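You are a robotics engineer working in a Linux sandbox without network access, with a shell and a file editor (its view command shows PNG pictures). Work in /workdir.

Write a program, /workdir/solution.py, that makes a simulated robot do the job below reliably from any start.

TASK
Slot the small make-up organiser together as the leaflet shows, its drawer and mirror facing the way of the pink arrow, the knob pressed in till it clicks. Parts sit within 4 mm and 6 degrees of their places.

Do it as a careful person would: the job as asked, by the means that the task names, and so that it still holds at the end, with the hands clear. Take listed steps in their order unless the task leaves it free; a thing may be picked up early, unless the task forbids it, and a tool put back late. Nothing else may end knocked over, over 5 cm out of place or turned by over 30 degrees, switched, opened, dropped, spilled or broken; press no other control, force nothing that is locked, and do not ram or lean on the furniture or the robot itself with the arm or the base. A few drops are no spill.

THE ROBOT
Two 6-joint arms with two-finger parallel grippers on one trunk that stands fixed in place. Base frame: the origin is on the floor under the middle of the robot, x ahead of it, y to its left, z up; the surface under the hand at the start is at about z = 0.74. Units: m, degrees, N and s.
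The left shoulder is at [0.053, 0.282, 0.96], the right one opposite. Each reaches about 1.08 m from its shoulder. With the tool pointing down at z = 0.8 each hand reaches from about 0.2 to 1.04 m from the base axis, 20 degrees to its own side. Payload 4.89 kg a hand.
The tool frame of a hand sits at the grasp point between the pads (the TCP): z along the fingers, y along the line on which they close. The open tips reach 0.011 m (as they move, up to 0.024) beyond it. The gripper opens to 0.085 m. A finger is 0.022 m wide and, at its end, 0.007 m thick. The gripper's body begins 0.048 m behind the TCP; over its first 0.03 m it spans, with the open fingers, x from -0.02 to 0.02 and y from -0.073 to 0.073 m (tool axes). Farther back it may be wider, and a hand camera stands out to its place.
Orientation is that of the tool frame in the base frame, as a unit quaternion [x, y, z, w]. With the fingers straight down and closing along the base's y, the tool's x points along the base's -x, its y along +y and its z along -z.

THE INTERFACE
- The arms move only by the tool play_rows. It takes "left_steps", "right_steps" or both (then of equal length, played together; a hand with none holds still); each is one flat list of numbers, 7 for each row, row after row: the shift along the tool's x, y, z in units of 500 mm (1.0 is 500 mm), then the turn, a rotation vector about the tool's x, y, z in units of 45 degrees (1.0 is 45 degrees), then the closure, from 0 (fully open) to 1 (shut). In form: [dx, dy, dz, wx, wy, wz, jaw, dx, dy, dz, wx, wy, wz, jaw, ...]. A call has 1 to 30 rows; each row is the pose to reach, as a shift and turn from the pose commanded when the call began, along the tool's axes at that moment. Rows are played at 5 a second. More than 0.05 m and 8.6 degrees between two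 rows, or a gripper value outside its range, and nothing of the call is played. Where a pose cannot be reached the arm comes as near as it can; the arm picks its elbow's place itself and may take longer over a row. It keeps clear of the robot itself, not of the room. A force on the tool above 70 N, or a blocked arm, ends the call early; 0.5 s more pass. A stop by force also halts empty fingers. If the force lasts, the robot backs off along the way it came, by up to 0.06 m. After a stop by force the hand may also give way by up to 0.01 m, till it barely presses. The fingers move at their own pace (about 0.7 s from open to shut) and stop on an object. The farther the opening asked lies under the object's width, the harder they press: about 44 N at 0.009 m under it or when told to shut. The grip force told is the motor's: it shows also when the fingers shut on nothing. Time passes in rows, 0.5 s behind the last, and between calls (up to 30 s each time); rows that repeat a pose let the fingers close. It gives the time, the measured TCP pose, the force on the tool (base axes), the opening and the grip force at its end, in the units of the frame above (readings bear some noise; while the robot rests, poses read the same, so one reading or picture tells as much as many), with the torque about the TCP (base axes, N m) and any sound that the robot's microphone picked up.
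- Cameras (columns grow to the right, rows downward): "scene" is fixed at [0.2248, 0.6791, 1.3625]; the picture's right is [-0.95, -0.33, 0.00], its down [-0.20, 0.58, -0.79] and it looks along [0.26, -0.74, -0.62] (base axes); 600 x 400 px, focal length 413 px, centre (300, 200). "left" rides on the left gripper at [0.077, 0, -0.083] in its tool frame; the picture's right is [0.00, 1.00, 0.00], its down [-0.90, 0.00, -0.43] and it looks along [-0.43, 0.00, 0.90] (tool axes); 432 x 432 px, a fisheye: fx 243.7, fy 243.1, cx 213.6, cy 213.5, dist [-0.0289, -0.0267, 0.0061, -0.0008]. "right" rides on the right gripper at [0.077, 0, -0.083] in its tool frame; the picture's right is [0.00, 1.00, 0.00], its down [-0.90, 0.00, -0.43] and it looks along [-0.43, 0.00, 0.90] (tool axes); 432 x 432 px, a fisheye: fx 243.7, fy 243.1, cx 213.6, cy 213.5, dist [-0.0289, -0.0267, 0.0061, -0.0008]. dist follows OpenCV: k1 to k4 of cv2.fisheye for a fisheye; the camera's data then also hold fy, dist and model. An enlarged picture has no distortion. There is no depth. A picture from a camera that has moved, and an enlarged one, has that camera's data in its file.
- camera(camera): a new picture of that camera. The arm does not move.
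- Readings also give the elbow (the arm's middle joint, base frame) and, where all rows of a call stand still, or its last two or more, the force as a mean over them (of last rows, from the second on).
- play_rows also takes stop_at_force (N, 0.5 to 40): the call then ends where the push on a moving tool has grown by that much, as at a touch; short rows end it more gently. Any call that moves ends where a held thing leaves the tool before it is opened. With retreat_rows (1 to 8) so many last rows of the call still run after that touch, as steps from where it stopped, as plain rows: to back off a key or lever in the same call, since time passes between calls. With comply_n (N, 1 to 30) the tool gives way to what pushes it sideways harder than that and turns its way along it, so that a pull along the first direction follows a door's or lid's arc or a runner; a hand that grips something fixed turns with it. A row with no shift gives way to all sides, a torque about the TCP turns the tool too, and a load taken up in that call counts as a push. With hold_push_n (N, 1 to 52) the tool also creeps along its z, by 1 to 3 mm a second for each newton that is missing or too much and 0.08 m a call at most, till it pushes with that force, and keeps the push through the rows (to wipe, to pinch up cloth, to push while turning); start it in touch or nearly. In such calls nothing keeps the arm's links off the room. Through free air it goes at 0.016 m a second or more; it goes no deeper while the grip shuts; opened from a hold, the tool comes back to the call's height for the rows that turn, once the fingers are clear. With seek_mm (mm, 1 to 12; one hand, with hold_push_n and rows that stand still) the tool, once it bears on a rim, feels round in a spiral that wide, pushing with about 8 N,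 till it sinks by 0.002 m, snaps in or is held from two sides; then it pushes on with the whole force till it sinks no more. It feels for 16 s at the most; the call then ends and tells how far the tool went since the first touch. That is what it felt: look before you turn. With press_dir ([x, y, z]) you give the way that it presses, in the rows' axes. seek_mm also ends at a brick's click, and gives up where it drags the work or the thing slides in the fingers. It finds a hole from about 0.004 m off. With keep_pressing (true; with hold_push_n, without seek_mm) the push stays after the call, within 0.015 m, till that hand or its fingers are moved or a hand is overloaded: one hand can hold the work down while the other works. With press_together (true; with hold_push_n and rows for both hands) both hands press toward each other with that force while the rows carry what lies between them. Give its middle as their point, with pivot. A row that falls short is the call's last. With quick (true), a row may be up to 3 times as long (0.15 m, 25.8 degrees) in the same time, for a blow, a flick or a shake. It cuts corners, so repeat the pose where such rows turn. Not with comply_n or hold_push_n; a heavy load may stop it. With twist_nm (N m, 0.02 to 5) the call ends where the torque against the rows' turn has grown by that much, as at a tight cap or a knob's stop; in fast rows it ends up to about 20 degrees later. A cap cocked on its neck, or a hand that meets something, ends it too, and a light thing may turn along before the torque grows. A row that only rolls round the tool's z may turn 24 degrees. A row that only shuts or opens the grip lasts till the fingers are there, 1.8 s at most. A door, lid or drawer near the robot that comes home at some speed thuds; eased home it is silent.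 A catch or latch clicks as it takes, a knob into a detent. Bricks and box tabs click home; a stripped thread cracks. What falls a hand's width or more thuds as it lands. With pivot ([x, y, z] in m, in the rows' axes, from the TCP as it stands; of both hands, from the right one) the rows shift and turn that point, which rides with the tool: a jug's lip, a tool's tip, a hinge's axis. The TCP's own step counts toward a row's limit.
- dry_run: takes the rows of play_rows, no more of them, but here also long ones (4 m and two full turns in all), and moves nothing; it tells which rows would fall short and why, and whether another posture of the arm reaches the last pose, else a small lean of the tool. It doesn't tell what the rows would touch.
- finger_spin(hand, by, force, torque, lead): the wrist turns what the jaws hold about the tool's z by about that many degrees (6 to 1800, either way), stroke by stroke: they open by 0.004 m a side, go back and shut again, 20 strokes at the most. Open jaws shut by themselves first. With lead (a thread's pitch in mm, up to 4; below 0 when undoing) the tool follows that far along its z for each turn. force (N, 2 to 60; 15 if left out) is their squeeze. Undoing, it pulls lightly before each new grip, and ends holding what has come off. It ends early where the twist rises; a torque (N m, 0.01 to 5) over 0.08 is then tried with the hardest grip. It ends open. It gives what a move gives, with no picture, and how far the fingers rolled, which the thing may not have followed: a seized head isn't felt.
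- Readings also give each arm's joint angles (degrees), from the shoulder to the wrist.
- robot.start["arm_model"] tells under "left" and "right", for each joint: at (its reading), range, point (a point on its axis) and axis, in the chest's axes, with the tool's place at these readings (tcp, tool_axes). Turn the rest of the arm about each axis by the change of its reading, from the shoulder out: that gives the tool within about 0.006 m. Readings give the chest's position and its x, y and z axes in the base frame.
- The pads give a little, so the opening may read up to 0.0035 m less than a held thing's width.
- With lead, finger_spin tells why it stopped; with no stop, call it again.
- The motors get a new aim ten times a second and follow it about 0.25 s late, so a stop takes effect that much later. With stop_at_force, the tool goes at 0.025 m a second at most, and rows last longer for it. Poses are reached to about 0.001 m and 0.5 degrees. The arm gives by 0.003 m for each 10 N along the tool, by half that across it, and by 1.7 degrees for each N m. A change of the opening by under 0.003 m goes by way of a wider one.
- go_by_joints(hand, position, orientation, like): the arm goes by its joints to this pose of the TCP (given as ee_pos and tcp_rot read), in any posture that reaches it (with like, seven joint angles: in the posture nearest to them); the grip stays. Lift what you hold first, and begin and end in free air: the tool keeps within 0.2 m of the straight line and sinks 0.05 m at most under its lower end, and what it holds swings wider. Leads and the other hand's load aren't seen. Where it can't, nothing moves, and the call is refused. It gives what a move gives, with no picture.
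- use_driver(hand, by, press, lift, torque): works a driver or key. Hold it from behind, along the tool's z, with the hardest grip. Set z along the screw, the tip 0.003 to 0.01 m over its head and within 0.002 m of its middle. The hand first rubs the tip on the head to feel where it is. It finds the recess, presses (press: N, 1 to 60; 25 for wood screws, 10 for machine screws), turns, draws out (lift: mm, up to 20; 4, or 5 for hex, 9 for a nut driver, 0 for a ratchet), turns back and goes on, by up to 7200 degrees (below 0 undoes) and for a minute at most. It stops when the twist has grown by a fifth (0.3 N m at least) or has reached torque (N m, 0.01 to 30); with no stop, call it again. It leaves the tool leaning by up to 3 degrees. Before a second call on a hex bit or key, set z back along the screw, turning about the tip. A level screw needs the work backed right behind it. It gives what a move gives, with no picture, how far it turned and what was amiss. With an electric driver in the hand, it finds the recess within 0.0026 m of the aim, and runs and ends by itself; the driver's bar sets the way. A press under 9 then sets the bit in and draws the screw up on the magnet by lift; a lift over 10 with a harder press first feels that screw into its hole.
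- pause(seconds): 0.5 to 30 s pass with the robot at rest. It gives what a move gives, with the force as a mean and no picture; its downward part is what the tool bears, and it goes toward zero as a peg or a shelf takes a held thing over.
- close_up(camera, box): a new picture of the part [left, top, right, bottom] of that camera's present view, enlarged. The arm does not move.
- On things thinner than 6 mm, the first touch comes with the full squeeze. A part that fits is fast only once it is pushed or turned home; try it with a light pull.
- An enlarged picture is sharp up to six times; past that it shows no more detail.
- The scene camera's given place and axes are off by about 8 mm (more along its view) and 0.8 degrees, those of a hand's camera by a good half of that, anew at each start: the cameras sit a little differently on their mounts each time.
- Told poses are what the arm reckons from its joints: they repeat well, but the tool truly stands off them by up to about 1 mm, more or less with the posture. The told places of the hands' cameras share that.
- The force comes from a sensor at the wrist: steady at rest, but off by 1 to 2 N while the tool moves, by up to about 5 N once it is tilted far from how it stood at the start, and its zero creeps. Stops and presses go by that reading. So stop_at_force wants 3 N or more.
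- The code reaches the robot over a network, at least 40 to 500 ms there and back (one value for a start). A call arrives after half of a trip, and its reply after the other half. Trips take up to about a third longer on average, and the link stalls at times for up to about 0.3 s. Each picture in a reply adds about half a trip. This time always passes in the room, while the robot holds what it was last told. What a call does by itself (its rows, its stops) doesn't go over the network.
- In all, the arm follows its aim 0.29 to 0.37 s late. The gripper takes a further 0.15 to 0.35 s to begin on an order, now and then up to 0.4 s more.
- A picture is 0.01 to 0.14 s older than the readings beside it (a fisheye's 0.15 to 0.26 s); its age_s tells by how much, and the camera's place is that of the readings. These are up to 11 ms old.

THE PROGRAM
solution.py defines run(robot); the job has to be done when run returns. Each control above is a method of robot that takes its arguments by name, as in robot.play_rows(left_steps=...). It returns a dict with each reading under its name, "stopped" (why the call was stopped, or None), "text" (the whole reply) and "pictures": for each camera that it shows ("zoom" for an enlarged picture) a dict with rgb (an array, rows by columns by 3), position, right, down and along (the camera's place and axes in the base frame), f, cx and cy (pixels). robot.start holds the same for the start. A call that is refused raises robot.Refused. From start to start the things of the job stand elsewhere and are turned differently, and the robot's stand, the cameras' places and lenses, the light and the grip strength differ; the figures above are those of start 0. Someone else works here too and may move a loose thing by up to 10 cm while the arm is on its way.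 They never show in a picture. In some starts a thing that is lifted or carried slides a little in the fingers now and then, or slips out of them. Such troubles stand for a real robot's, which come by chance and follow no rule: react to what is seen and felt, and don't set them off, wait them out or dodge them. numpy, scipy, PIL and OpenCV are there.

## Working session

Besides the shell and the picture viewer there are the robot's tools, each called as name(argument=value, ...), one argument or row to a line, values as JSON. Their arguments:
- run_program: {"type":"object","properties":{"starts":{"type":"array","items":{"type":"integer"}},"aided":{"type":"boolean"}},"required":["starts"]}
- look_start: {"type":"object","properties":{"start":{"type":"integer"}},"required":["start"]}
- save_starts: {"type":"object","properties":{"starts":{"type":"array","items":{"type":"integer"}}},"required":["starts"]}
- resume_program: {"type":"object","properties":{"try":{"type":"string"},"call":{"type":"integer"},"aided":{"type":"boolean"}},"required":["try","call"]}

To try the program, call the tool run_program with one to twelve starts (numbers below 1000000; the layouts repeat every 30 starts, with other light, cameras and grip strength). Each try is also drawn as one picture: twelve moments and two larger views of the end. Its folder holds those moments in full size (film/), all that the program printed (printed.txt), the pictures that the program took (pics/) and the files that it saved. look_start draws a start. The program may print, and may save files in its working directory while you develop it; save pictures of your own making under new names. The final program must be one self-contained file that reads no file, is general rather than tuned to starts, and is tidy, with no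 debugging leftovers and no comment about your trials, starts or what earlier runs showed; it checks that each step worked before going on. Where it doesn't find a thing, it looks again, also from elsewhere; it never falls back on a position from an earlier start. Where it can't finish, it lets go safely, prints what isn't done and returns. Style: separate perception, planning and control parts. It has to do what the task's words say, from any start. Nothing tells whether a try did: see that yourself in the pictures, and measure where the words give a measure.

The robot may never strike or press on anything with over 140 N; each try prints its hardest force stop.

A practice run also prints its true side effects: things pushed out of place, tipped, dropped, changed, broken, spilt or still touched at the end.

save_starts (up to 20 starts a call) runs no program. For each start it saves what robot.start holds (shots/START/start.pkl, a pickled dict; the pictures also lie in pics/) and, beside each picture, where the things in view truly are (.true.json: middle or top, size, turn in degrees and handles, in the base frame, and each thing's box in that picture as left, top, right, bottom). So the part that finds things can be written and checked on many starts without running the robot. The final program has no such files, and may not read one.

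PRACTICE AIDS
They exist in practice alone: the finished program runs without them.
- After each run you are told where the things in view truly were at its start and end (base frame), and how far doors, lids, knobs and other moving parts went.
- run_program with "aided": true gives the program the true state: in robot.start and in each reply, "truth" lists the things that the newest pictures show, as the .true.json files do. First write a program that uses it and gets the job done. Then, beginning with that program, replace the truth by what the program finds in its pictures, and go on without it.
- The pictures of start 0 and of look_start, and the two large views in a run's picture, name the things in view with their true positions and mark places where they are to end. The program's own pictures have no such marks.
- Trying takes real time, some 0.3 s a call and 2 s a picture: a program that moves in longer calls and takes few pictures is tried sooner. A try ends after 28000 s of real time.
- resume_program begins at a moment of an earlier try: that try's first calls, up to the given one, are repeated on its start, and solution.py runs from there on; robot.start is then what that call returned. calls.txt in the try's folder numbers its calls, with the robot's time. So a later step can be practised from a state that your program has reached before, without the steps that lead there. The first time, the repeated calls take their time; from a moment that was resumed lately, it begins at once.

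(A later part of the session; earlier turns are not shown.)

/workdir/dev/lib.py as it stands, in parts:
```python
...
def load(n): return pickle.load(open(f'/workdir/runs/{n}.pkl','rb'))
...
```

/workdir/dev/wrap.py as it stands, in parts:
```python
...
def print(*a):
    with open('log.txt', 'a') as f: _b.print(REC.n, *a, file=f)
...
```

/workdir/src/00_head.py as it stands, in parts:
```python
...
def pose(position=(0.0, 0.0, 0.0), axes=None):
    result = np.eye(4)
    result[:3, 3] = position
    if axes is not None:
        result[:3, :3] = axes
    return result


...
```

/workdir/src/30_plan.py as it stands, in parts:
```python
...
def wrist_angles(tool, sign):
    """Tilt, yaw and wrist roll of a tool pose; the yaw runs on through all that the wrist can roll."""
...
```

```bash
cd /workdir && cat src/30_plan.py src/45_lookout.py; cat build.py dev/wrap.py dev/e4.py
```

```text
# =============================================================================
# Planning: tool poses, viewpoints, grasps and routes
# =============================================================================

SHOULDER = np.array([0.053, 0.282])
ROLL_LIMIT = 165
STEEPEST_LEAN = 55
PLAY = 16 * MM
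ROW_SHIFT, ROW_TURN = 0.045, 8.3


def tool_pose(position, yaw, tilt=(0.0, 0.0, 0.0)):
    """The tool turned by yaw about the vertical, then tilted by a level rotation vector."""
    return motion(np.r_[position, tilt]) @ turn(Z, yaw) @ DOWN


def wrist_angles(tool, sign):
    """Tilt, yaw and wrist roll of a tool pose; the yaw runs on through all that the wrist can roll."""
    axis = np.cross(-Z, tool[:3, 2])
    tilt = unit(axis) * np.degrees(np.arctan2(np.linalg.norm(axis), -tool[2, 2]))
    away = tool[:2, 3] - SHOULDER * (1, sign)
    bearing = np.degrees(np.arctan2(away[1], away[0]))
    roll = wrapped(heading(motion(np.r_[0, 0, 0, -tilt]) @ tool @ DOWN) - bearing)
    return tilt, bearing + roll, roll


def row_poses(start, end, sign, step):
    """Evenly spaced tool poses from start to end, with a gentle last step."""
    (tilt, yaw, _), (last_tilt, last_yaw, _) = wrist_angles(start, sign), wrist_angles(end, sign)
    way = end[:3, 3] - start[:3, 3]
    swing = np.linalg.norm(last_tilt - tilt) + abs(last_yaw - yaw)
    count = int(np.ceil(max(np.linalg.norm(way) / step, swing / ROW_TURN, 1e-9)))
    shares = list(np.arange(1, count + 1) / count)
    if np.linalg.norm(way) / count > 0.01 or swing / count > 2:
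        shares.insert(-1, 1 - 0.25 / count)
    return [tool_pose(start[:3, 3] + share * way, yaw + share * (last_yaw - yaw), tilt + share * (last_tilt - tilt))
            for share in shares]


def viewpoint(mount, target, distance, yaw, lean=0.0, slant=15.0):
    """The tool pose from which the camera sees a target at some slant from the fingers' direction.

    lean tilts the tool so that the camera looks more nearly level.
    """
    frame = turn(Z, yaw) @ DOWN @ turn(Y, -lean)
    seen_at = mount[:3, 3] + distance * apply(turn(Y, -slant), Z)
    return pose(target - apply(frame, seen_at)) @ frame


def route(start, end, sign, outline, ceiling):
    """The ends of the crossing on which an outline (tool frame) stays over a height."""
    hang = max(tool[2, 3] - apply(tool, outline)[:, 2].min() for tool in [start, *row_poses(start, end, sign, 1.0)])
    return [shift(z=max(0.0, ceiling + hang - tool[2, 3])) @ tool for tool in (start, end)]


def clearance(tool, opening, obstacles):
    """The widest of a few margins (mm) by which the hand clears the points; 0 if none."""
    local = apply(inverse(tool), obstacles)
    local = local[np.linalg.norm(local[:, :2], axis=1) < 0.13]
    for margin in (8, 4, 1):
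        hand = gripper(round(opening, 3), margin)
        if (apply(tool, hand.filling(0.01))[:, 2].min() > TABLE_Z
                and not any(slab.contains(local).any() for slab in hand.slabs)):
            return margin
    return 0


def awkwardness(tools, opening, sign, obstacles):
    """A cost for some tool poses that grows with wrist roll and with nearness to things."""
    roll = max(abs(wrist_angles(tool, sign)[2]) for tool in tools)
    room = min(clearance(tool, opening, obstacles) for tool in tools) if roll < ROLL_LIMIT else 0
    return roll / ROLL_LIMIT + 8 / room if room else np.inf


def ranked(options, cost):
    """The options of finite cost, cheapest first."""
    costs = [cost(option) for option in options]
    return [options[k] for k in np.argsort(costs, kind="stable") if np.isfinite(costs[k])]


def ranked_grasps(scene, part, sign):
    """The grasps with which a hand could both take a part and set it in its place."""
    obstacles, frames = scene.cloud(part), (part.world, scene.floor.world @ part.goal)
    return ranked(part.grasps, lambda grasp: abs(grasp.lean) / 10 + awkwardness(
        [frame @ grasp.tool for frame in frames], grasp.width + PLAY, sign, obstacles))


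def laying_lean(grasp):
    """The lean of the tool that brings a held knob's axis nearest to level, and the slope that remains."""
    leans = np.arange(0, STEEPEST_LEAN + 1, 5)
    slopes = np.degrees(np.arcsin([min(1, abs((DOWN @ turn(Y, lean) @ inverse(grasp.tool))[2, 2])) for lean in leans]))
    return leans[slopes.argmin()], slopes.min()


def ranked_tipping_grasps(scene, sign):
    """The grasps on the knob's head with which it could be laid on its side."""
    knob, width, obstacles = scene.knob.world, KNOB_WIDTH * MM, scene.cloud(scene.knob)
    grasps = []
    for yaw, lean in itertools.product(heading(knob) + np.arange(0, 360, 22.5), (0, -12, -20, -30)):
        tips = pose(knob[:3, 3]) @ turn(Z, yaw) @ DOWN @ turn(Y, lean) @ shift(3 * MM, 0, 5 * MM)
        rise = max(0.0, TABLE_Z + MM - apply(tips, PAD_HALF_WIDTH * X)[2])
        if rise < 4.5 * MM:
            grasps.append(Grasp(inverse(knob) @ shift(z=rise) @ tips @ shift(z=-finger_reach(width)), width, lean))

    def cost(grasp):
        askew, slope = abs(grasp.tool[2, 1]), laying_lean(grasp)[1]
        shallowness = (inverse(grasp.tool)[2, 3] - finger_reach(width)) / MM
        return (20 * max(0.0, askew - 0.15) + (slope / 20) ** 2 + shallowness / 3
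                + awkwardness([knob @ grasp.tool], width + PLAY, sign, obstacles))

    return ranked(grasps, cost)


def free_spots(scene):
    """A few points of bare table among the things, roomiest first."""
    things = np.vstack([thing.points() for thing in scene.others(scene.knob)])[::5, :2]
    spots = table_grid(things.min(0), things.max(0))[::3, ::3].reshape(-1, 3)
    rim = ConvexHull(things).equations
    room = np.min([KDTree(things).query(spots[:, :2])[0],
                   KDTree(scene.floor.points()[:, :2]).query(spots[:, :2])[0] - 0.015,
                   0.02 - (spots[:, :2] @ rim[:, :2].T + rim[:, 2]).max(1)], axis=0)
    while room.max() > 0.025:
        spot = spots[room.argmax()]
        yield spot
        room[np.linalg.norm(spots - spot, axis=1) < 0.05] = 0


def retaking(scene, knob):
    """The tool pose that would take the knob from above, once it has settled from this pose."""
    axis = unit(knob[:3, 2] * (1, 1, 0))
    return axis_frame((*knob[:2, 3], TABLE_Z + KNOB_WIDTH / 2 * MM), axis) @ scene.knob.grasps[0].tool


def ranked_layings(scene, grasp, spot, sign):
    """Tool poses that lay a held knob on its side at a spot, where it can then be taken from above."""
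    obstacles, lean, tools = scene.cloud(scene.knob), laying_lean(grasp)[0], []
    outline = np.vstack([gripper(grasp.width).filling(0.01), apply(inverse(grasp.tool), KNOB.filling(MM))])
    for yaw in range(0, 360, 20):
        tool = turn(Z, yaw) @ DOWN @ turn(Y, lean)
        knob = tool @ inverse(grasp.tool)
        tools.append(pose(spot - (*knob[:2, 3], apply(tool, outline)[:, 2].min() - MM)) @ tool)

    def cost(tool):
        later = retaking(scene, tool @ inverse(grasp.tool))
        return awkwardness([tool, later], grasp.width + PLAY, sign, obstacles) + 2 * max(0.0, tool[0, 2])

    return ranked(tools, cost)


def knob_viewpoints(scene, mount, sign):
    """Tool poses all round the knob, those first from which nothing hides it."""
    knob = scene.knob

    def cost(tool):
        points = knob.points(8 * MM) + 5 * MM * Z
        eyes, hidden = np.tile((tool @ mount)[:3, 3], (len(points), 1)), False
        for thing in scene.others(knob):
            hidden |= thing.shape.blocks(apply(inverse(thing.world), points), apply(inverse(thing.world), eyes))
        return 10 * np.mean(hidden) + (wrist_angles(tool, sign)[2] / 150) ** 6 - tool[0, 3]

    return ranked([viewpoint(mount, knob.world[:3, 3], 0.34, yaw, 0, 32) for yaw in range(0, 360, 30)], cost)


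# =============================================================================
# Control: taking the cameras to where they see the things
# =============================================================================

WORK_AREA = (0.2, -0.42), (0.78, 0.45)
OUTLOOKS = (0.09, 0.2), (0.0, 0.16), (0.18, 0.28)
GOOD_FIT = 0.55


class Lookout:
    """Keeps the scene up to date."""

    def __init__(self, rig):
        self.rig, self.scene = rig, rig.scene
        self.depth_doubt = 5

    def screens(self):
        return self.scene.others() + [hand.tool for hand in self.rig.hands]

    def _fit(self, view, root, room):
        return fit_on_table(view, self.scene.group(root), root, self.screens(), room, self.depth_doubt)

    def lose(self, root):
        self.scene.unseen.update(self.scene.group(root))
        raise Trouble(f"the {root.name} is not where it was")

    def outlooks(self, hands):
        """Wide views of the table from one place after another, each with the hand that took it."""
        middle = np.array([0.46, 0.0]) if self.depth_doubt else self.scene.floor.world[:2, 3]
        for (ahead, aside), hand in itertools.product(OUTLOOKS, hands):
            target, other = tool_pose((*middle + (ahead, hand.sign * aside), 1.1), 0, 12 * Y), self.rig.other(hand)
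            if np.linalg.norm((other.aim - target)[:2, 3]) < 0.3:
                self.rig.go_to_any(other, [shift(y=0.42 * other.sign) @ target])
            if self.rig.go_to_any(hand, [target]):
                view = hand.picture()
                hand.grey = table_colour(view) if hand.grey is None else hand.grey
                yield hand, view

    def find(self, root, hands):
        """Search the table for a group of things."""
        items = self.scene.group(root)
        self.scene.unseen.update(items)
        for hand, view in self.outlooks(hands):
            before, finds = root.local, []
            guess = shift(*(view.camera.world - root.world)[:2, 3]) @ root.world
            search = ColourSearch(view, hand.grey, root, items, self.scene.others())
            for score, root.local in search.places(guess, *WORK_AREA):
                finds.append((score + self._fit(view, root, 8), score, root.local))
            _, score, root.local = max(finds, key=lambda found: found[0])
            agreement = self._fit(hand.close_up(self.scene.corners(root)), root, 10)
            print("search", hand.side, root.name, round(score, 2), round(agreement, 2), fmt(root.world), [round(f[0], 2) for f in finds])  #D
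            if score > 0.3 and agreement > GOOD_FIT:
                self.scene.unseen.difference_update(items)
                return
            root.local = before
        raise Trouble(f"the {root.name} is nowhere to be seen")

    def track(self, hand, root):
        """Look again at a group on the table."""
        before = root.local
        view = hand.close_up(self.scene.corners(root), 15)
        agreement = self._fit(view, root, 15)
        print("track", root.name, round(agreement, 2), tw(before, root.local)[[0, 1, 5]])  #D
        if agreement < GOOD_FIT:
            root.local = before
            self.lose(root)
        return view

    def calibrate(self, hand):
        """Find how the camera sits on the hand by viewing the floor with the wrist turned three ways."""
        floor, sightings = self.scene.floor, []
        self.rig.stand_by(self.rig.other(hand))
        for yaw in (70, -10, -90):
            self.rig.go_to_any(hand, [viewpoint(hand.mount, floor.world[:3, 3], 0.3, yaw * hand.sign, 0, slant)
                                      for slant in (15, 5)])
            view = hand.close_up(floor.corners(), 14)
            sweep([view], [floor], view.camera, slack(25, 25), [hand.tool], 4 * MM)
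            Fit([view], [floor], {view.camera: slack(10, 10, 20, 0.1, 0.1, 0.5)}, [hand.tool], (10, 6, 3))
            fit = Fit([view], [floor], {view.camera: slack(10, 10, 20, 1, 1, 1)}, [hand.tool])
            print("  cal", round(fit.agreement(), 2))  #D
            if fit.agreement() < GOOD_FIT:
                return False
            sightings.append((hand.tool.world, inverse(view.camera.world) @ floor.world))
        mount, found, miss = solve_mount(hand.mount, floor.world, sightings)
        if miss < 8:
            hand.mount, floor.local = mount, found
        return miss < 8

    def survey(self):
        """Calibrate both cameras and find everything but the knob."""
        scene, (left, right) = self.scene, self.rig.hands
        for hand in sorted(self.rig.hands, key=lambda each: each.sign * each.aim[1, 3]):
            self.rig.travel(hand, tool_pose((0.55, hand.sign * 0.2, 1.1), 0, 12 * Y))
        self.find(scene.floor, (right, left))
        for hands in ((right, left), (left, right)):
            for _ in range(3):
                if self.calibrate(hands[0]):
                    break
                self.find(scene.floor, hands)
            else:
                raise Trouble("the cameras could not be calibrated")
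        self.depth_doubt = 0
        for root in (scene.racks[0], scene.cover):
            self.find(root, (left, right))
        for root in (*scene.racks[1:], scene.drawer, scene.holder):
            self.find(root, (right, left))

    def inspect_knob(self):
        """View the knob from two sides to learn how it lies; False if it is not there."""
        knob, views, used = self.scene.knob, [], []
        hand, other = self.rig.nearest_first(knob)
        self.rig.stand_by(other)
        for tool in knob_viewpoints(self.scene, hand.mount, hand.sign):
            if len(used) < 2 and all(55 < gap(tool, each)[1] for each in used) and self.rig.go_to_any(hand, [tool]):
                used.append(tool)
                views.append(hand.close_up(knob.corners(), 25))
        found = bool(views) and fit_knob(views, hand.grey, self.scene, self.screens()) > GOOD_FIT
        (self.scene.unseen.discard if found else self.scene.unseen.add)(knob)
        return found

    def find_knob(self):
        knob = self.scene.knob
        if knob not in self.scene.unseen and self.inspect_knob():
            return
        for hand, view in self.outlooks(self.rig.hands[::-1]):
            for knob.local in gold_specks(view, hand.grey, self.scene)[:2]:
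                if self.inspect_knob():
                    return
        raise Trouble("the knob is nowhere to be seen")

    def before_grasp(self, hand, part):
        """Refine the place of a part under a hand."""
        if part is self.scene.knob:
            view, before = hand.close_up(part.corners(), 25), part.local
            stand = Node(pose(part.world[:3, 3]))
            part.attach(stand)
            fit = Fit([view], [part], {stand: slack(2, 2)}, self.screens())
            part.attach(None)
            print("knob track", round(fit.clearness(), 2), tw(before, part.local))  #D
            if fit.clearness() < 0.35:
                self.lose(part)
            return
        view = self.track(hand, part.parent or part)
        if part.parent:
            before = part.world  #D
            fit = Fit([view], [part], {part: slack(2, 0.5, 0, 1, 0, 0.5)}, self.screens())
            print("in rack", round(fit.agreement(), 2), round(fit.clearness(), 2), tw(before, part.world))  #D

    def between_fingers(self, hand, part):
        """Make sure that a part has not been moved away while the hand came down."""
        root = part.parent or part
        view = hand.close_up(self.scene.corners(root), 15)
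        fit = Fit([view], self.scene.group(root), {view.camera: slack(0.5, 0.5, 0.5)}, self.screens(), (2, 1.2))
        print("between", round(fit.agreement(), 2), round(fit.clearness(), 2))  #D
        if fit.agreement() < 0.0:
            self.lose(root)

    def measure(self, hand):
        """Refine the places of the organiser and of the part that a hand holds over it."""
        scene, part, other = self.scene, hand.load, self.rig.other(hand)
        seat = apply(scene.floor.world, part.goal[:3, 3] + box_corners((-0.07, -0.06, 0), (0.07, 0.06, 0)))
        own = hand.close_up(np.vstack([seat, part.corners()[::2]]))
        side, detail = other.close_up(scene.corners(scene.floor)), other.close_up(scene.corners(part), 14)
        detail.camera, hold = side.camera, Node(shift(z=0.012), hand.tool)
        before = scene.floor.local
        before_part = part.local  #D
        part.attach(hold)
        floor_agreement, part_agreement = fit_over_floor(own, side, detail, scene, hold, self.screens())
        part.attach(hand.tool)
        print("measure floor", tw(before, scene.floor.world)[[0, 1, 2, 5]], "part", tw(before_part, part.local), "miss", tw(scene.floor.world @ part.goal, part.world))  #D
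        if floor_agreement < GOOD_FIT:
            scene.floor.local = before
            self.lose(scene.floor)
        return part_agreement

    def measure_hole(self, hand):
        """Refine the places of the drawer and of the knob that a hand holds before it."""
        scene, drawer, knob = self.scene, self.scene.drawer, self.scene.knob
        view = hand.close_up(np.vstack([scene.drawer_front.corners(), knob.corners()]), 20)
        items, before = scene.group(scene.floor), scene.floor.local
        search = functools.partial(sweep, [view], items, scene.floor, slack(5, 5, about_z=2.5), self.screens())
        fit = best_fit([view], items, {scene.floor: slack(2, 2, 0.5, 0, 0, 1), drawer: slack(0.5, 1.5, 0, 0, 0, 0.3)},
                       self.screens() + [knob], search)
        held = knob.local  #D
        knob_fit = Fit([view], [knob], {knob: slack(0.5, 0.3, 0.5, 0.1, 0.5)}, self.screens(), (2, 1.2, 0.8))
        knob.goal = drawer.local @ KNOB_SEAT
        print("hole", round(fit.agreement(), 2), round(knob_fit.agreement(), 2), "floor", tw(before, scene.floor.world), "drawer", tw(drawer.goal, drawer.local), "knob", tw(held, knob.local), "miss", tw(scene.floor.world @ knob.goal, knob.world))  #D
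#!/usr/bin/env python3
"""build.py final | build.py dev MAIN.py [RUN CALL]"""
import sys,glob,re
src=''.join(open(f).read() for f in sorted(glob.glob('/workdir/src/*.py')))
if sys.argv[1]=='final':
    out=''.join(l for l in src.splitlines(True) if not l.rstrip().endswith('#D'))
else:
    res=None
    if len(sys.argv)>3: res=(int(sys.argv[4]),open(f'/workdir/runs/{sys.argv[3]}/state{sys.argv[4]}.pkl','rb').read())
    out=src+open('/workdir/dev/wrap.py').read()+f'RESUME={res!r}\n'+open(sys.argv[2]).read()
compile(out,'solution.py','exec')
open('/workdir/solution.py','w').write(out);print(len(out.splitlines()),'lines')


# ---------------- development wrapper ----------------
import pickle as _pickle, os as _os, traceback as _tb, time as _time
np.set_printoptions(precision=2, suppress=True, linewidth=220)
def tw(a, b): return twist_between(a, b) * [1000, 1000, 1000, 1, 1, 1]
def fmt(p): return f"[{p[0,3]*1000:.1f} {p[1,3]*1000:.1f} {p[2,3]*1000:.1f} yaw {heading(p):.1f} tilt {np.degrees(np.arccos(np.clip(p[2,2],-1,1))):.1f}]"
import builtins as _b
def print(*a):
    with open('log.txt', 'a') as f: _b.print(REC.n, *a, file=f)
def _pack(r):
    r = dict(r)
    if r.get('pictures'): r['pictures'] = {k: {**p, 'rgb': int(p['rgb'].sum())} for k, p in r['pictures'].items()}
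    return r
class _Rec:
    def __init__(s, robot):
        s._r = robot; s.start = robot.start; s.Refused = robot.Refused; s.n = 0; s.t = robot.start.get('t', 0)
        s._dump('start', {}, robot.start)
    def _dump(s, name, kw, r):
        if not getattr(s._r, 'replay', 0) == 1:
            with open('rec.pkl', 'ab') as f: _pickle.dump((name, kw, _pack(r)), f)
    def __getattr__(s, name):
        def call(**kw):
            s.n += 1
            try: r = getattr(s._r, name)(**kw)
            except s.Refused as e:
                s._dump(name, kw, {'refused': str(e)}); print('  REFUSED', name, e); raise
            s._dump(name, kw, r); s.t = r.get('t', s.t)
            for l in r['text'].splitlines():
                if name != 'dry_run' and any(w in l for w in ('sound', 'heard', 'reach', 'left the', 'slid', 'slip', 'blocked')) or l.startswith('stopped') and 'as was asked' not in l: print(f'  ! t={s.t}', l[:300])
            return r
        return call
def _state(job):
    return dict(things={t.name: (t.local, t.parent and t.parent.name, t in job.scene.unseen) for t in job.scene.things},
                hands={h.side: (h.aim, h.mount, h.asked_opening, h.grey, {k: v for k, v in h.lens.items() if k != 'rgb'}) for h in job.rig.hands}, done=[p.name for p in job.done])
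def checkpoint(job, label=''):
    print(f'== checkpoint call {REC.n} t={REC.t} {label}')
    if not getattr(REC._r, 'replay', 0) == 1: _pickle.dump(_state(job), open(f'state{REC.n}.pkl', 'wb'))
def restore(robot):
    st = _pickle.loads(RESUME[1]); REC.n = RESUME[0]
    robot.start = dict(robot.start, pictures={k: dict(v[4], rgb=np.zeros((432, 432, 3), np.uint8)) for k, v in st['hands'].items()})
    if 'left_ee_pos' not in robot.start: robot.start = dict(robot.pause(seconds=0.5), pictures=robot.start['pictures'])
    job = Job(robot); by = {t.name: t for t in job.scene.things + [h.tool for h in job.rig.hands]}
    job.scene.unseen = set(); job.lookout.depth_doubt = 0
    for n, (local, parent, unseen) in st['things'].items():
        by[n].local, by[n].parent = local, by.get(parent)
        if unseen: job.scene.unseen.add(by[n])
    for h in job.rig.hands: h.aim, h.mount, h.asked_opening, h.grey, _ = st['hands'][h.side]
    for h in job.rig.hands: h.load = next((p for p in job.scene.parts if p.parent is h.tool), None)
    job.done = [by[n] for n in st['done']]
    return job
def run(robot):
    global REC
    REC = _Rec(robot); t0 = _time.time()
    try: main(REC, restore(REC) if RESUME else Job(REC))
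    except Exception: print(_tb.format_exc())
    print(f'== end call {REC.n} t={REC.t} real {_time.time()-t0:.0f} cpu {_time.process_time():.0f}')
def main(robot, job):
    sc,L,R=job.scene,job.lookout,job.rig
    if not RESUME:
        L.survey();L.find_knob();checkpoint(job,'survey')
        job.lay_knob_down();checkpoint(job,'laid')
    for part in sc.parts:
        if part in job.done: continue
        print('---',part.name);job.add(part);checkpoint(job,part.name)
    for h in R.hands: R.stand_by(h)
```

```bash
cd /workdir && tail -n 32 runs/013_start15/log.txt | cut -c1-260; tail -n 12 runs/013_start15/calls.txt | cut -c1-200; cat runs/013_start15/printed.txt | tail -20; ls runs/013_start15 runs/013_start15/film
```

```text
  File "solution.py", line 1574, in press_in
    self.click(hand, knob)
    ~~~~~~~~~~^^^^^^^^^^^^
  File "solution.py", line 1580, in click
    free = hand.move(self.over_goal(knob, -8 * MM), step=MM, stop_at_force=KNOB_PUSH)
  File "solution.py", line 1176, in move
    raise Trouble(f"the {self.side} arm did not get where it was sent")
<run_path>.Trouble: the left arm did not get where it was sent

During handling of the above exception, another exception occurred:

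Traceback (most recent call last):
  File "solution.py", line 1677, in run
    try: main(REC, restore(REC) if RESUME else Job(REC))
         ~~~~^^^^^^^^^^^^^^^^^^^^^^^^^^^^^^^^^^^^^^^^^^^
  File "solution.py", line 1688, in main
    print('---',part.name);job.add(part);checkpoint(job,part.name)
                           ~~~~~~~^^^^^^
  File "solution.py", line 1603, in add
    self.back_off()
    ~~~~~~~~~~~~~^^
  File "solution.py", line 1622, in back_off
    self.rig.rise(hand)
    ~~~~~~~~~~~~~^^^^^^
  File "solution.py", line 1225, in rise
    hand.move(above, step=0.02, rest=0)
    ~~~~~~~~~^^^^^^^^^^^^^^^^^^^^^^^^^^
  File "solution.py", line 1176, in move
    raise Trouble(f"the {self.side} arm did not get where it was sent")
<run_path>.Trouble: the left arm did not get where it was sent

338 == end call 338 t=589.7 real 888 cpu 70
327 566.3 s play_rows
328 567.8 s play_rows
329 567.9 s close_up
330 570.6 s play_rows
331 575.5 s play_rows
332 577.1 s play_rows
333 578.6 s play_rows
334 585.2 s play_rows
335 585.3 s close_up
336 587.4 s play_rows
337 588.8 s play_rows
338 589.7 s play_rows
runs/013_start15:
calls.txt
film
film.png
log.txt
pics
printed.txt
rec.pkl
solution.py
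state113.pkl
state135.pkl
state157.pkl
state185.pkl
state207.pkl
state229.pkl
state256.pkl
state279.pkl
state304.pkl
state334.pkl
state51.pkl
state69.pkl
state92.pkl

runs/013_start15/film:
00_0s.png
01_25s.png
02_51s.png
03_85s.png
04_113s.png
05_143s.png
06_179s.png
07_228s.png
08_292s.png
09_388s.png
10_483s.png
11_590s.png
```

```bash
cd /workdir && awk '$1>=304' runs/013_start15/log.txt | grep -E '^[0-9]+ ' | cut -c1-330; echo; awk '$1>=300 && $1<=345' runs/013_start0/log.txt | grep -E '^[0-9]+ ' | cut -c1-300; cat dev/replay.py; cat dev/lib.py
```

```text
304 == checkpoint call 304 t=527.2 drawer
304 --- knob
312 knob [True, True] [(0.97, [0.1, -1.0, 0.0]), (0.73, [0.3, -0.6, -0.7])] 0.62 -0.8 [384.8 238.3 747.5 yaw -84.6 tilt 89.4]
316 knob track 0.69 [-0.01 -0.06 -0.86  0.    0.   -0.  ]
319 between 0.94 0.74
320 grip left 0 0.0147 [-0.1  0.4  1.1] [-0.51 -0.17 -0.15 -0.   -0.12 -0.  ]
325    fits [0.64, 0.78, 0.71, 0.76]
325 measure floor [ 1.44  0.46 -2.22  0.05] part [ 1.88  0.45 -0.18 -0.    2.74  0.01] miss [-140.95   -1.27   17.85   -0.17    2.6    -0.02]
329 track floor 0.8 [-1.83 -1.21 -0.17]
332 steady 0.0053 [0.5 0.7 0.1]
334 == checkpoint call 334 t=585.2 before hole
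335 hole 0.84 0.67 floor [ 2.64  1.59  0.02 -0.   -0.    0.05] drawer [-0.   -0.25  0.    0.    0.   -0.  ] knob [-0.02  0.13  0.13  0.01  0.1   0.  ] miss [ 0.02 -2.57 17.93  0.06 -0.05 -0.02]
337   ! t=588.8 left hand out of reach, approached as far as the arm can: row 4 (row 4: the arm would meet the other arm; short by 0.004 m and 0.0 degrees)
337 knob: the left arm did not get where it was sent
338   ! t=589.7 left hand out of reach, approached as far as the arm can: row 1 (row 1: the arm would meet the other arm; short by 0.018 m and 0.0 degrees)
338 Traceback (most recent call last):
338 == end call 338 t=589.7 real 888 cpu 70

303 knob track 0.57 [ 0.    0.36 -0.41  0.    0.   -0.  ]
306 between 0.98 0.77
307 grip left -12 0.0149 [0.3 0.6 0.8] [-0.04 -0.18 -0.07  0.03 -0.04  0.05]
312    fits [0.69, 0.78, 0.83, 0.8]
312 measure floor [-0.   -0.53 -0.73  0.09] part [-0.16  0.24 -0.11 -0.04 -0.72  0.  ] miss [-143.08    0.23   15.94    0.35   -0.78    0.01]
316 track floor 0.82 [-0.65  0.02 -0.23]
319 steady 0.0048 [ 1.6 -0.7  0.2]
321 == checkpoint call 321 t=605.5 before hole
322 hole 0.76 0.56 floor [-0.17  0.73 -0.23 -0.    0.    1.44] drawer [-0.1   0.04  0.    0.    0.   -0.04] knob [ 0.15  0.06 -0.12 -0.01 -0.04 -0.  ] miss [ 0.62 -2.36 17.98  1.39 -0.13 -0.12]
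324   ! t=612.0 heard: snap
324 push True [ 0.49  0.17 -5.54  0.15 -0.01  0.13] [-11.4   0.2   1.1] 0.0149
325 hole 0.6 0.7 floor [ 1.03  1.89 -0.33  0.    0.   -0.99] drawer [ 0.1  -0.78  0.    0.    0.   -0.05] knob [-0.03  0.12 -0.12 -0.    0.01 -0.  ] miss [ 0.14  0.36 -4.59 -0.85  0.    0.13]
331 == checkpoint call 331 t=623.3 knob
331 --- cover
337 track cover 0.76 [-1.46  0.    0.09]
340 between 0.61 0.65
341 grip left 0 0.0149 [ 0.3 -0.1  0.1] [ 0.3  -0.49  0.27 -0.07 -0.25 -0.06]
"""replay.py RUN [cur] : re-run a recorded try offline; keeps all Fits in FITS (use exec from other scripts)"""
import pickle,sys,cv2,numpy as np,os
def records(run):
    f=open(f'/workdir/runs/{run}/rec.pkl','rb');out=[]
    while True:
        try: out.append(pickle.load(f))
        except Exception: return out
PICS={}
def index(run):
    import glob
    for f in glob.glob(f'/workdir/runs/{run}/pics/*.png'): PICS[int(cv2.imread(f).sum())]=f
def unpack(r):
    r=dict(r)
    if r.get('pictures'): r['pictures']={k:{**p,'rgb':cv2.imread(PICS[p['rgb']])[...,::-1].copy() if p['rgb'] in PICS else print('no pic') or np.zeros((432,432,3),np.uint8)} for k,p in r['pictures'].items()}
    return r
class Stop(BaseException): pass
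class Replay:
    replay=1
    class Refused(Exception): pass
    def __init__(s,run,upto): index(run);s.recs=records(run);s.start=unpack(s.recs[0][2]);s.i=0;s.upto=upto
    def __getattr__(s,name):
        def call(**kw):
            s.i+=1
            if s.i>=len(s.recs) or G['REC'].n>s.upto: raise Stop
            n,k,r=s.recs[s.i]
            if n!=name: print('DIVERGED at',G['REC'].n,n,name);raise Stop
            if 'refused' in r: raise s.Refused(r['refused'])
            return unpack(r)
        return call
G={};SHOTS=[]
def overlay(view,items,screens=(),s=1,gain=None):
    rgb=view.lens['rgb'];gain=gain or 220/max(60,np.percentile(rgb,98))
    im=np.clip(rgb[...,::-1]*gain,0,255).astype(np.uint8);im=cv2.resize(im,None,fx=s,fy=s,interpolation=cv2.INTER_CUBIC)
    for k,it in enumerate(items):
        p,d=view.visible_edges(it,[*items,*screens])
        for u in view.pixels(G['apply'](it.world,p)):
            cv2.circle(im,tuple(int(round(x)) for x in ((u+.5)*s-.5)*16),8,[(0,0,255),(0,255,0),(255,255,0)][k%3],-1,cv2.LINE_AA,4)
    return im
def mont(ims,cols,out='/workdir/pics/m.png'):
    ims=[cv2.resize(i,ims[0].shape[1::-1]) if i.shape!=ims[0].shape else i for i in ims]
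    while len(ims)%cols: ims.append(ims[0]*0)
    cv2.imwrite(out,np.vstack([np.hstack(ims[i:i+cols]) for i in range(0,len(ims),cols)]))
def replay(run,upto=1e9,cur=False,show=(),s=1,quiet=True):
    exec(open('/workdir/solution.py' if cur else f'/workdir/runs/{run}/solution.py').read(),G)
    G['print']=lambda *a,**k:print(G['REC'].n,*a,**k) if not quiet or G['REC'].n in show else None
    F=G['Fit'];init=F.__init__;shots={}
    def hook(self,*a,**k):
        init(self,*a,**k);n=G['REC'].n
        if n in show:
            shots[n]=[overlay(v,self.items,self.screens,s) for v in self.views]
            for im in shots[n]: cv2.putText(im,f'{run} {n}',(4,14),0,.45,(0,255,255))
    F.__init__=hook
    try: G['run'](Replay(run,upto))
    except Stop: pass
    return [im for n in shots for im in shots[n]]
if __name__=='__main__':
    a=[x for x in sys.argv[1:] if ':' in x];ims=[];s=2 if 'big' in sys.argv else 1
    for x in a:
        run,show=x.split(':');show=[int(k) for k in show.split(',')]
        ims+=replay(run,max(show),'cur' in sys.argv,show,s,'loud' not in sys.argv)
    if ims: mont(ims,min(len(ims),4//s))
import glob,pickle,sys,time,json
exec(''.join(open(f).read() for f in sorted(glob.glob('/workdir/src/*.py'))))
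np.set_printoptions(precision=2,suppress=True,linewidth=200)
def load(n): return pickle.load(open(f'/workdir/runs/{n}.pkl','rb'))
def tw(a,b): return twist_between(a,b)*[1000,1000,1000,1,1,1]
def overlay(view,items,screens=(),s=1,gain=1.4):
    im=np.clip(view.lens['rgb'][...,::-1]*gain,0,255).astype(np.uint8);im=cv2.resize(im,None,fx=s,fy=s,interpolation=cv2.INTER_CUBIC)
    for k,it in enumerate(items):
        p,d=view.visible_edges(it,[*items,*screens])
        for u in view.pixels(apply(it.world,p)):
            cv2.circle(im,tuple(int(round(x)) for x in ((u+.5)*s-.5)*16),10,[(0,0,255),(0,255,0),(255,255,0)][k%3],-1,cv2.LINE_AA,4)
    return im
def mont(ims,cols,out='/workdir/pics/m.png'):
    ims=[cv2.resize(i,ims[0].shape[1::-1]) if i.shape!=ims[0].shape else i for i in ims]
    while len(ims)%cols: ims.append(ims[0]*0)
    cv2.imwrite(out,np.vstack([np.hstack(ims[i:i+cols]) for i in range(0,len(ims),cols)]))
```

View /workdir/runs/013_start15/film/11_590s.png

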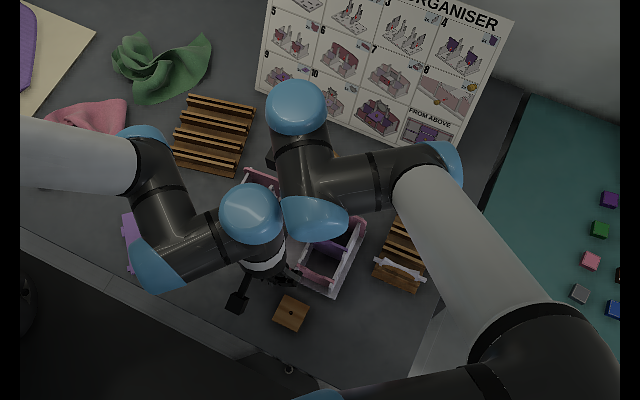

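```bash
cd /workdir && awk '$1>=342 && $1<=395' runs/013_start0/log.txt | grep -E '^[0-9]+ ' | cut -c1-250; echo; grep -E '^[0-9]+ ' runs/013_start13/log.txt | tail -12 | cut -c1-300; grep -h mount runs/01[123]_*/log.txt; ls runs/013_start13/film
```

```text
347    fits [0.74, 0.77, 0.8, 0.8]
347 measure floor [-0.61 -3.23  0.39 -0.02] part [ 0.05  0.09  0.32 -0.01 -0.09 -0.05] miss [  0.65   2.93 106.37  -0.12  -0.02  -0.16]
348 down [  0.11  -0.26 104.66  -0.2   -0.1   -0.16] False [-0.3  0.1 -0.1]
351    fits [0.73, 0.81, 0.8, 0.8]
351 measure floor [ 0.28  0.01 -0.12  0.04] part [-0.   -0.03  0.01  0.08  0.04 -0.01] miss [ -0.15  -0.33 104.79  -0.11  -0.05  -0.21]
353 down [-0.61  0.   93.16  0.37  0.13  0.2 ] True [-0.4  0.4 -0.1]
356    fits [0.71, 0.75, 0.85, 0.75]
356 measure floor [ 0.04  0.13  0.12 -0.05] part [-1.3   0.27  0.29  0.29  5.25  0.09] miss [-1.95  0.17 93.34  0.64  5.38  0.35]
357 down [  0.07   0.42 104.49   0.27  -0.07   0.03] False [-0.6 -0.1 -0.7]
360    fits [0.71, 0.78, 0.87, 0.76]
360 measure floor [ 0.14  0.02 -0.12  0.04] part [ 0.05 -0.05 -0.04  0.16 -0.11  0.01] miss [ -0.06   0.32 104.57   0.45  -0.19  -0.  ]
363 down [ 0.05  0.81  0.63  0.27  0.29 -0.01] True [0.4 0.4 1.1]
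366    fits [0.8, 0.71, 0.84, 0.79]
366 measure floor [-0.17  0.06  0.47  0.05] part [-0.04  0.24  0.69  0.02 -0.41  0.02] miss [ 0.16  0.97  0.85  0.3  -0.15 -0.05]
369 == checkpoint call 369 t=688.2 cover
369 --- mirror
370    dry [] left hand would fall short: row 3, 4 (row 3: joint 6 at its end (1 is at the shoulder); short by 0.02 m and 56.0 degrees; another posture of the arm r
371    dry [] left hand would fall short: row 3, 4 (row 3: joint 6 at its end (1 is at the shoulder); short by 0.027 m and 68.0 degrees; another posture of the arm 
377 track narrow rack 0.78 [-0.43  0.07 -0.15]
377 in rack 0.81 0.87 [ 0.11 -0.07  0.    0.14 -0.    0.06]
380 between 0.79 0.78
381 grip right 0 0.0048 [ 1.1 -0.6  0.1] [-0.14 -0.17 -0.09 -0.14  0.    0.12]
389    fits [0.81, 0.81, 0.8, 0.9]
389 measure floor [ 0.24  0.39  0.32 -0.46] part [ 0.22  0.05  0.56 -0.08  0.03 -0.08] miss [-0.05 -0.87 57.11 -0.09 -0.12  0.57]
391 down [-0.41 -0.21 -3.79 -0.09 -0.12  0.17] False [ 0.5 -0.2  0.1]
394    fits [0.85, 0.79, 0.59, 0.94]
394 measure floor [-0.18 -0.13 -0.3   0.18] part [ 0.07  0.02  0.2  -0.02 -0.11 -0.06] miss [-0.08 -0.07 -3.29 -0.11 -0.22 -0.07]

40 search right drawer 0.69 0.82 [424.0 -168.1 740.0 yaw -106.9 tilt 0.0] [1.53, 1.06, 0.96, 0.95]
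42 search right knob holder 0.91 0.81 [375.8 -23.6 740.0 yaw -90.5 tilt 0.0] [1.48, 1.48, 1.48, 1.48]
43 specks [(0.81, array([0.35, 0.11])), (0.0, array([0.35, 0.06])), (0.0, array([0.34, 0.17]))]
51 knob [True, True] [(0.98, [-0.0, 0.0, 1.0]), (0.47, [0.4, -0.4, -0.8])] 0.79 0.4 [352.5 99.2 756.6 yaw 0.0 tilt 2.2]
51 == checkpoint call 51 t=71.5 survey
53 lay left [341.3 103.9 771.7 yaw -22.5 tilt 30.0] -> [626.1 -48.6 763.7 yaw 120.0 tilt 55.0] [633.0 -60.6 750.3 yaw -164.1 tilt 83.4]
56 knob track 0.79 [ 0.3   0.02 -0.    0.    0.   -0.  ]
59 between 0.98 0.82
60 grip left -30 0.0144 [-1.2 -2.5 -0.7] [-0.47  0.07 -0.02  0.17 -0.17  0.05]
63   ! t=102.6 stopped in row 26 (left hand): the arm was blocked (forearm on something outside); the commanded pose is now the measured one
63 Traceback (most recent call last):
63 == end call 63 t=102.6 real 151 cpu 20
11 mount [ 0.15  2.88 -8.3  -0.05 -0.29 -0.01  2.55  1.48  0.   -0.01] 1.37
19 mount [-3.15  0.29  5.16 -0.11 -0.02  0.   -0.13  0.46  0.    0.69] 1.44
16 mount [-5.82  0.86 -4.72 -0.28  0.34  0.01  3.45  2.99 -0.    0.06] 0.94
24 mount [  2.65  -0.28 -10.8    0.1   -0.16   0.04   1.32  -0.65   0.    -0.02] 2.92
11 mount [ 4.21 -3.35  0.63 -0.06 -0.14 -0.   -3.72 -1.77  0.   -0.03] 1.46
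19 mount [ 5.06 -0.81  3.48  0.32 -0.52  0.02 -0.15  0.78  0.01 -0.95] 1.79
11 mount [ 0.45 -2.17  1.39  0.35  0.3   0.02 -2.57 -3.32 -0.    0.12] 1.9
19 mount [ 0.91  3.96  2.72 -0.31 -0.1   0.01 -0.94 -0.6   0.01 -0.62] 1.25
15 mount [-1.84  1.99  1.89 -0.14  0.11 -0.    1.45  4.8   0.    0.05] 1.72
26 mount [-1.27  5.64 16.53  0.03  0.3  -0.11 -0.33 -0.51 -0.22  0.11] 1.2
15 mount [-4.38  1.7  -5.45 -0.03 -0.29 -0.    6.81  2.41 -0.   -0.14] 1.07
26 mount [-3.58  3.57 -2.45  0.23 -0.11 -0.49  0.54 -0.31  0.39  0.08] 2.6
15 mount [-2.86  1.07 -0.27 -0.02 -0.3   0.    4.91  0.7   0.   -0.2 ] 1.39
26 mount [ 1.5   0.13 -6.5  -0.03 -0.05  0.05 -0.02 -0.07 -0.16 -0.11] 1.56
15 mount [ 0.8  -1.9   1.56  0.36  0.28  0.02 -3.55 -2.33  0.    0.04] 1.99
26 mount [-0.24  3.91  2.47 -0.33  0.17 -0.23 -0.51 -0.97  0.05 -0.22] 1.57
15 mount [-1.8   1.94  1.91 -0.16  0.12  0.01  1.56  4.46  0.01  0.05] 1.29
26 mount [-1.62  5.62 16.75  0.    0.34 -0.17 -0.03 -0.22 -0.42  0.18] 1.32
15 mount [ 0.2   2.7  -8.4  -0.03 -0.37 -0.    2.42  1.75  0.   -0.14] 1.69
26 mount [-3.19  0.92  4.95  0.   -0.11  0.11  0.09  0.45  0.31  0.6 ] 2.65
15 mount [-5.92  1.06 -4.68 -0.26  0.4  -0.    3.49  3.88  0.    0.22] 0.95
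26 mount [ 3.71  0.12 -8.56  0.16 -0.28  0.04  1.37  0.37 -1.4  -0.16] 2.92
15 mount [ 0.48 -1.77  1.37  0.4   0.31  0.01 -3.01 -2.3  -0.    0.06] 1.81
26 mount [-0.12  4.02  2.29 -0.34  0.12 -0.12 -1.25 -0.81  0.29 -0.39] 1.74
00_0s.png
01_6s.png
02_19s.png
03_26s.png
04_39s.png
05_45s.png
06_58s.png
07_64s.png
08_79s.png
09_86s.png
10_103s.png
11_103s.png
```

```bash
cd /workdir && cat > dev/j6.py <<'EOF'
exec(open('/workdir/dev/lib.py').read())
import importlib.util
def records(run):
    f=open(f'/workdir/runs/{run}/rec.pkl','rb');out=[]
    while True:
        try: out.append(pickle.load(f))
        except Exception: return out
R=records('013_start0')
am=R[0][2]['arm_model']
for s in ('left','right'):
    print(s,{k:v for k,v in am[s].items() if k!='joints'})
    for j in am[s].get('joints',[]): print('  ',j)
for i in (368,369,370,371,372,373):
    n,k,r=R[i]
    if n=='dry_run': print(i,np.array(list(k.values())[0]).reshape(-1,7)*[.5,.5,.5,45,45,45,1],r['text'][:300])
    elif 'left_ee_pos' in r:
        T=pose(r['left_ee_pos'],Rotation.from_quat(r['left_tcp_rot']).as_matrix());print(i,r['left_joint angles'],wrist_angles(T,1),r['left_ee_pos'])
EOF
python3 dev/j6.py; grep -c dry runs/013_*/log.txt; grep -h dry runs/013_start{0,15}/log.txt | cut -c1-200 | head -20
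```

```text
left {'at': [3.03, 20.11, 0.0, 89.56, 109.66, 90.0, 3.06], 'range': [[-170.0, 170.0], [-95.0, 112.0], [0.0, 0.0], [2.0, 164.0], [-66.0, 273.0], [-170.0, 170.0], [-175.0, 175.0]], 'point': [[0.06, 0.42, 0.0], [0.0527, 0.2822, 0.0], [0.0527, 0.2822, 0.0], [0.2056, 0.4053, 0.3991], [0.5742, 0.3857, 0.2671], [0.5675, 0.2589, 0.2671], [0.6673, 0.2536, 0.1671]], 'axis': [[0.0, 0.0, -1.0], [0.0529, 0.9986, 0.0], [0.0, 0.0, 0.0], [0.0529, 0.9986, 0.0], [-0.0529, -0.9986, 0.0], [0.9986, -0.0529, -0.0002], [0.0002, 0.0, 1.0]], 'slides': [False, False, False, False, False, False, False], 'tcp': [0.6673, 0.2536, 0.0251], 'tool_axes': [[-1.0, -0.0004, 0.0002], [-0.0004, 1.0, 0.0], [-0.0002, 0.0, -1.0]]}
right {'at': [-4.07, 3.51, 0.0, 96.66, 100.22, 90.02, -4.05], 'range': [[-170.0, 170.0], [-95.0, 112.0], [0.0, 0.0], [2.0, 164.0], [-66.0, 273.0], [-170.0, 170.0], [-175.0, 175.0]], 'point': [[0.06, -0.42, 0.0], [0.0698, -0.2823, 0.0], [0.0698, -0.2823, 0.0], [0.0865, -0.4149, 0.4242], [0.4713, -0.4422, 0.355], [0.4803, -0.3155, 0.355], [0.5802, -0.3227, 0.255]], 'axis': [[0.0, 0.0, 1.0], [0.0709, 0.9975, 0.0], [0.0, 0.0, 0.0], [0.0709, 0.9975, 0.0], [-0.0709, -0.9975, 0.0], [-0.9975, 0.0709, -0.0007], [0.0007, -0.0004, -1.0]], 'slides': [False, False, False, False, False, False, False], 'tcp': [0.5803, -0.3227, 0.113], 'tool_axes': [[-1.0, 0.0003, -0.0007], [0.0003, 1.0, -0.0004], [0.0007, -0.0004, -1.0]]}
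368 [37.1, 17.3, 0.0, 115.7, 135.5, 85.8, 123.1] (array([-4.77,  0.57,  0.  ]), np.float64(85.94392001677397), np.float64(127.76258239093715)) [0.3863, -0.0162, 0.8617]
369 [37.1, 11.2, 0.0, 111.3, 124.9, 85.8, 123.1] (array([-4.77,  0.57,  0.  ]), np.float64(85.94392001677394), np.float64(127.7826710625377)) [0.3864, -0.0165, 0.9295]
370 [[  -0.09   -0.06   -0.06   -0.02    8.4    72.44    0.71]
 [  -0.18   -0.13   -0.12   12.3    16.79  143.96    0.71]
 [  -0.27   -0.18   -0.17  -28.65  -11.   -147.03    0.71]
 [  -0.27   -0.18   -0.17  -28.65  -11.   -147.03    0.71]] left hand would fall short: row 3, 4 (row 3: joint 6 at its end (1 is at the shoulder); short by 0.02 m and 56.0 degrees; another posture of the arm reaches the last pose)
371 [[  -0.08   -0.02   -0.05    1.41    6.01   51.32    0.71]
 [  -0.2    -0.05   -0.11   13.61   11.47  123.96    0.71]
 [  -0.31   -0.08   -0.17  -32.47   -4.02 -166.21    0.71]
 [  -0.31   -0.08   -0.17  -32.47   -4.02 -166.21    0.71]] left hand would fall short: row 3, 4 (row 3: joint 6 at its end (1 is at the shoulder); short by 0.027 m and 68.0 degrees; another posture of the arm reaches the last pose)
372 [[ -0.06   0.01  -0.04   2.33   4.1   35.65   0.71]
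 [ -0.19   0.02  -0.11  14.66   6.78 106.4    0.71]
 [ -0.31   0.04  -0.17  32.92  -4.16 168.13   0.71]
 [ -0.31   0.04  -0.17  32.92  -4.16 168.13   0.71]] every row is in reach
373 [-25.7, -30.7, 0.0, 123.4, 82.3, 65.0, -113.2] (array([-26.92,  -2.12,   0.  ]), np.float64(-85.16567179094086), np.float64(-89.90262359381119)) [0.3728, 0.3085, 1.0727]
runs/013_start0/log.txt:4
runs/013_start13/log.txt:2
runs/013_start15/log.txt:2
runs/013_start9/log.txt:2
18    dry [] left hand would fall short: row 3, 4 (row 3: joint 6 at its end (1 is at the shoulder); short by 0.03 m and 85.0 degrees; another posture of the arm r
19    dry [] left hand would fall short: row 3, 4 (row 3: joint 6 at its end (1 is at the shoulder); short by 0.027 m and 90.0 degrees; another posture of the arm 
370    dry [] left hand would fall short: row 3, 4 (row 3: joint 6 at its end (1 is at the shoulder); short by 0.02 m and 56.0 degrees; another posture of the arm r
371    dry [] left hand would fall short: row 3, 4 (row 3: joint 6 at its end (1 is at the shoulder); short by 0.027 m and 68.0 degrees; another posture of the arm 
18    dry [] left hand would fall short: row 3, 4 (row 3: joint 6 at its end (1 is at the shoulder); short by 0.034 m and 91.0 degrees; another posture of the arm 
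19    dry [] left hand would fall short: row 3, 4 (row 3: joint 6 at its end (1 is at the shoulder); short by 0.03 m and 97.0 degrees; another posture of the arm r
```

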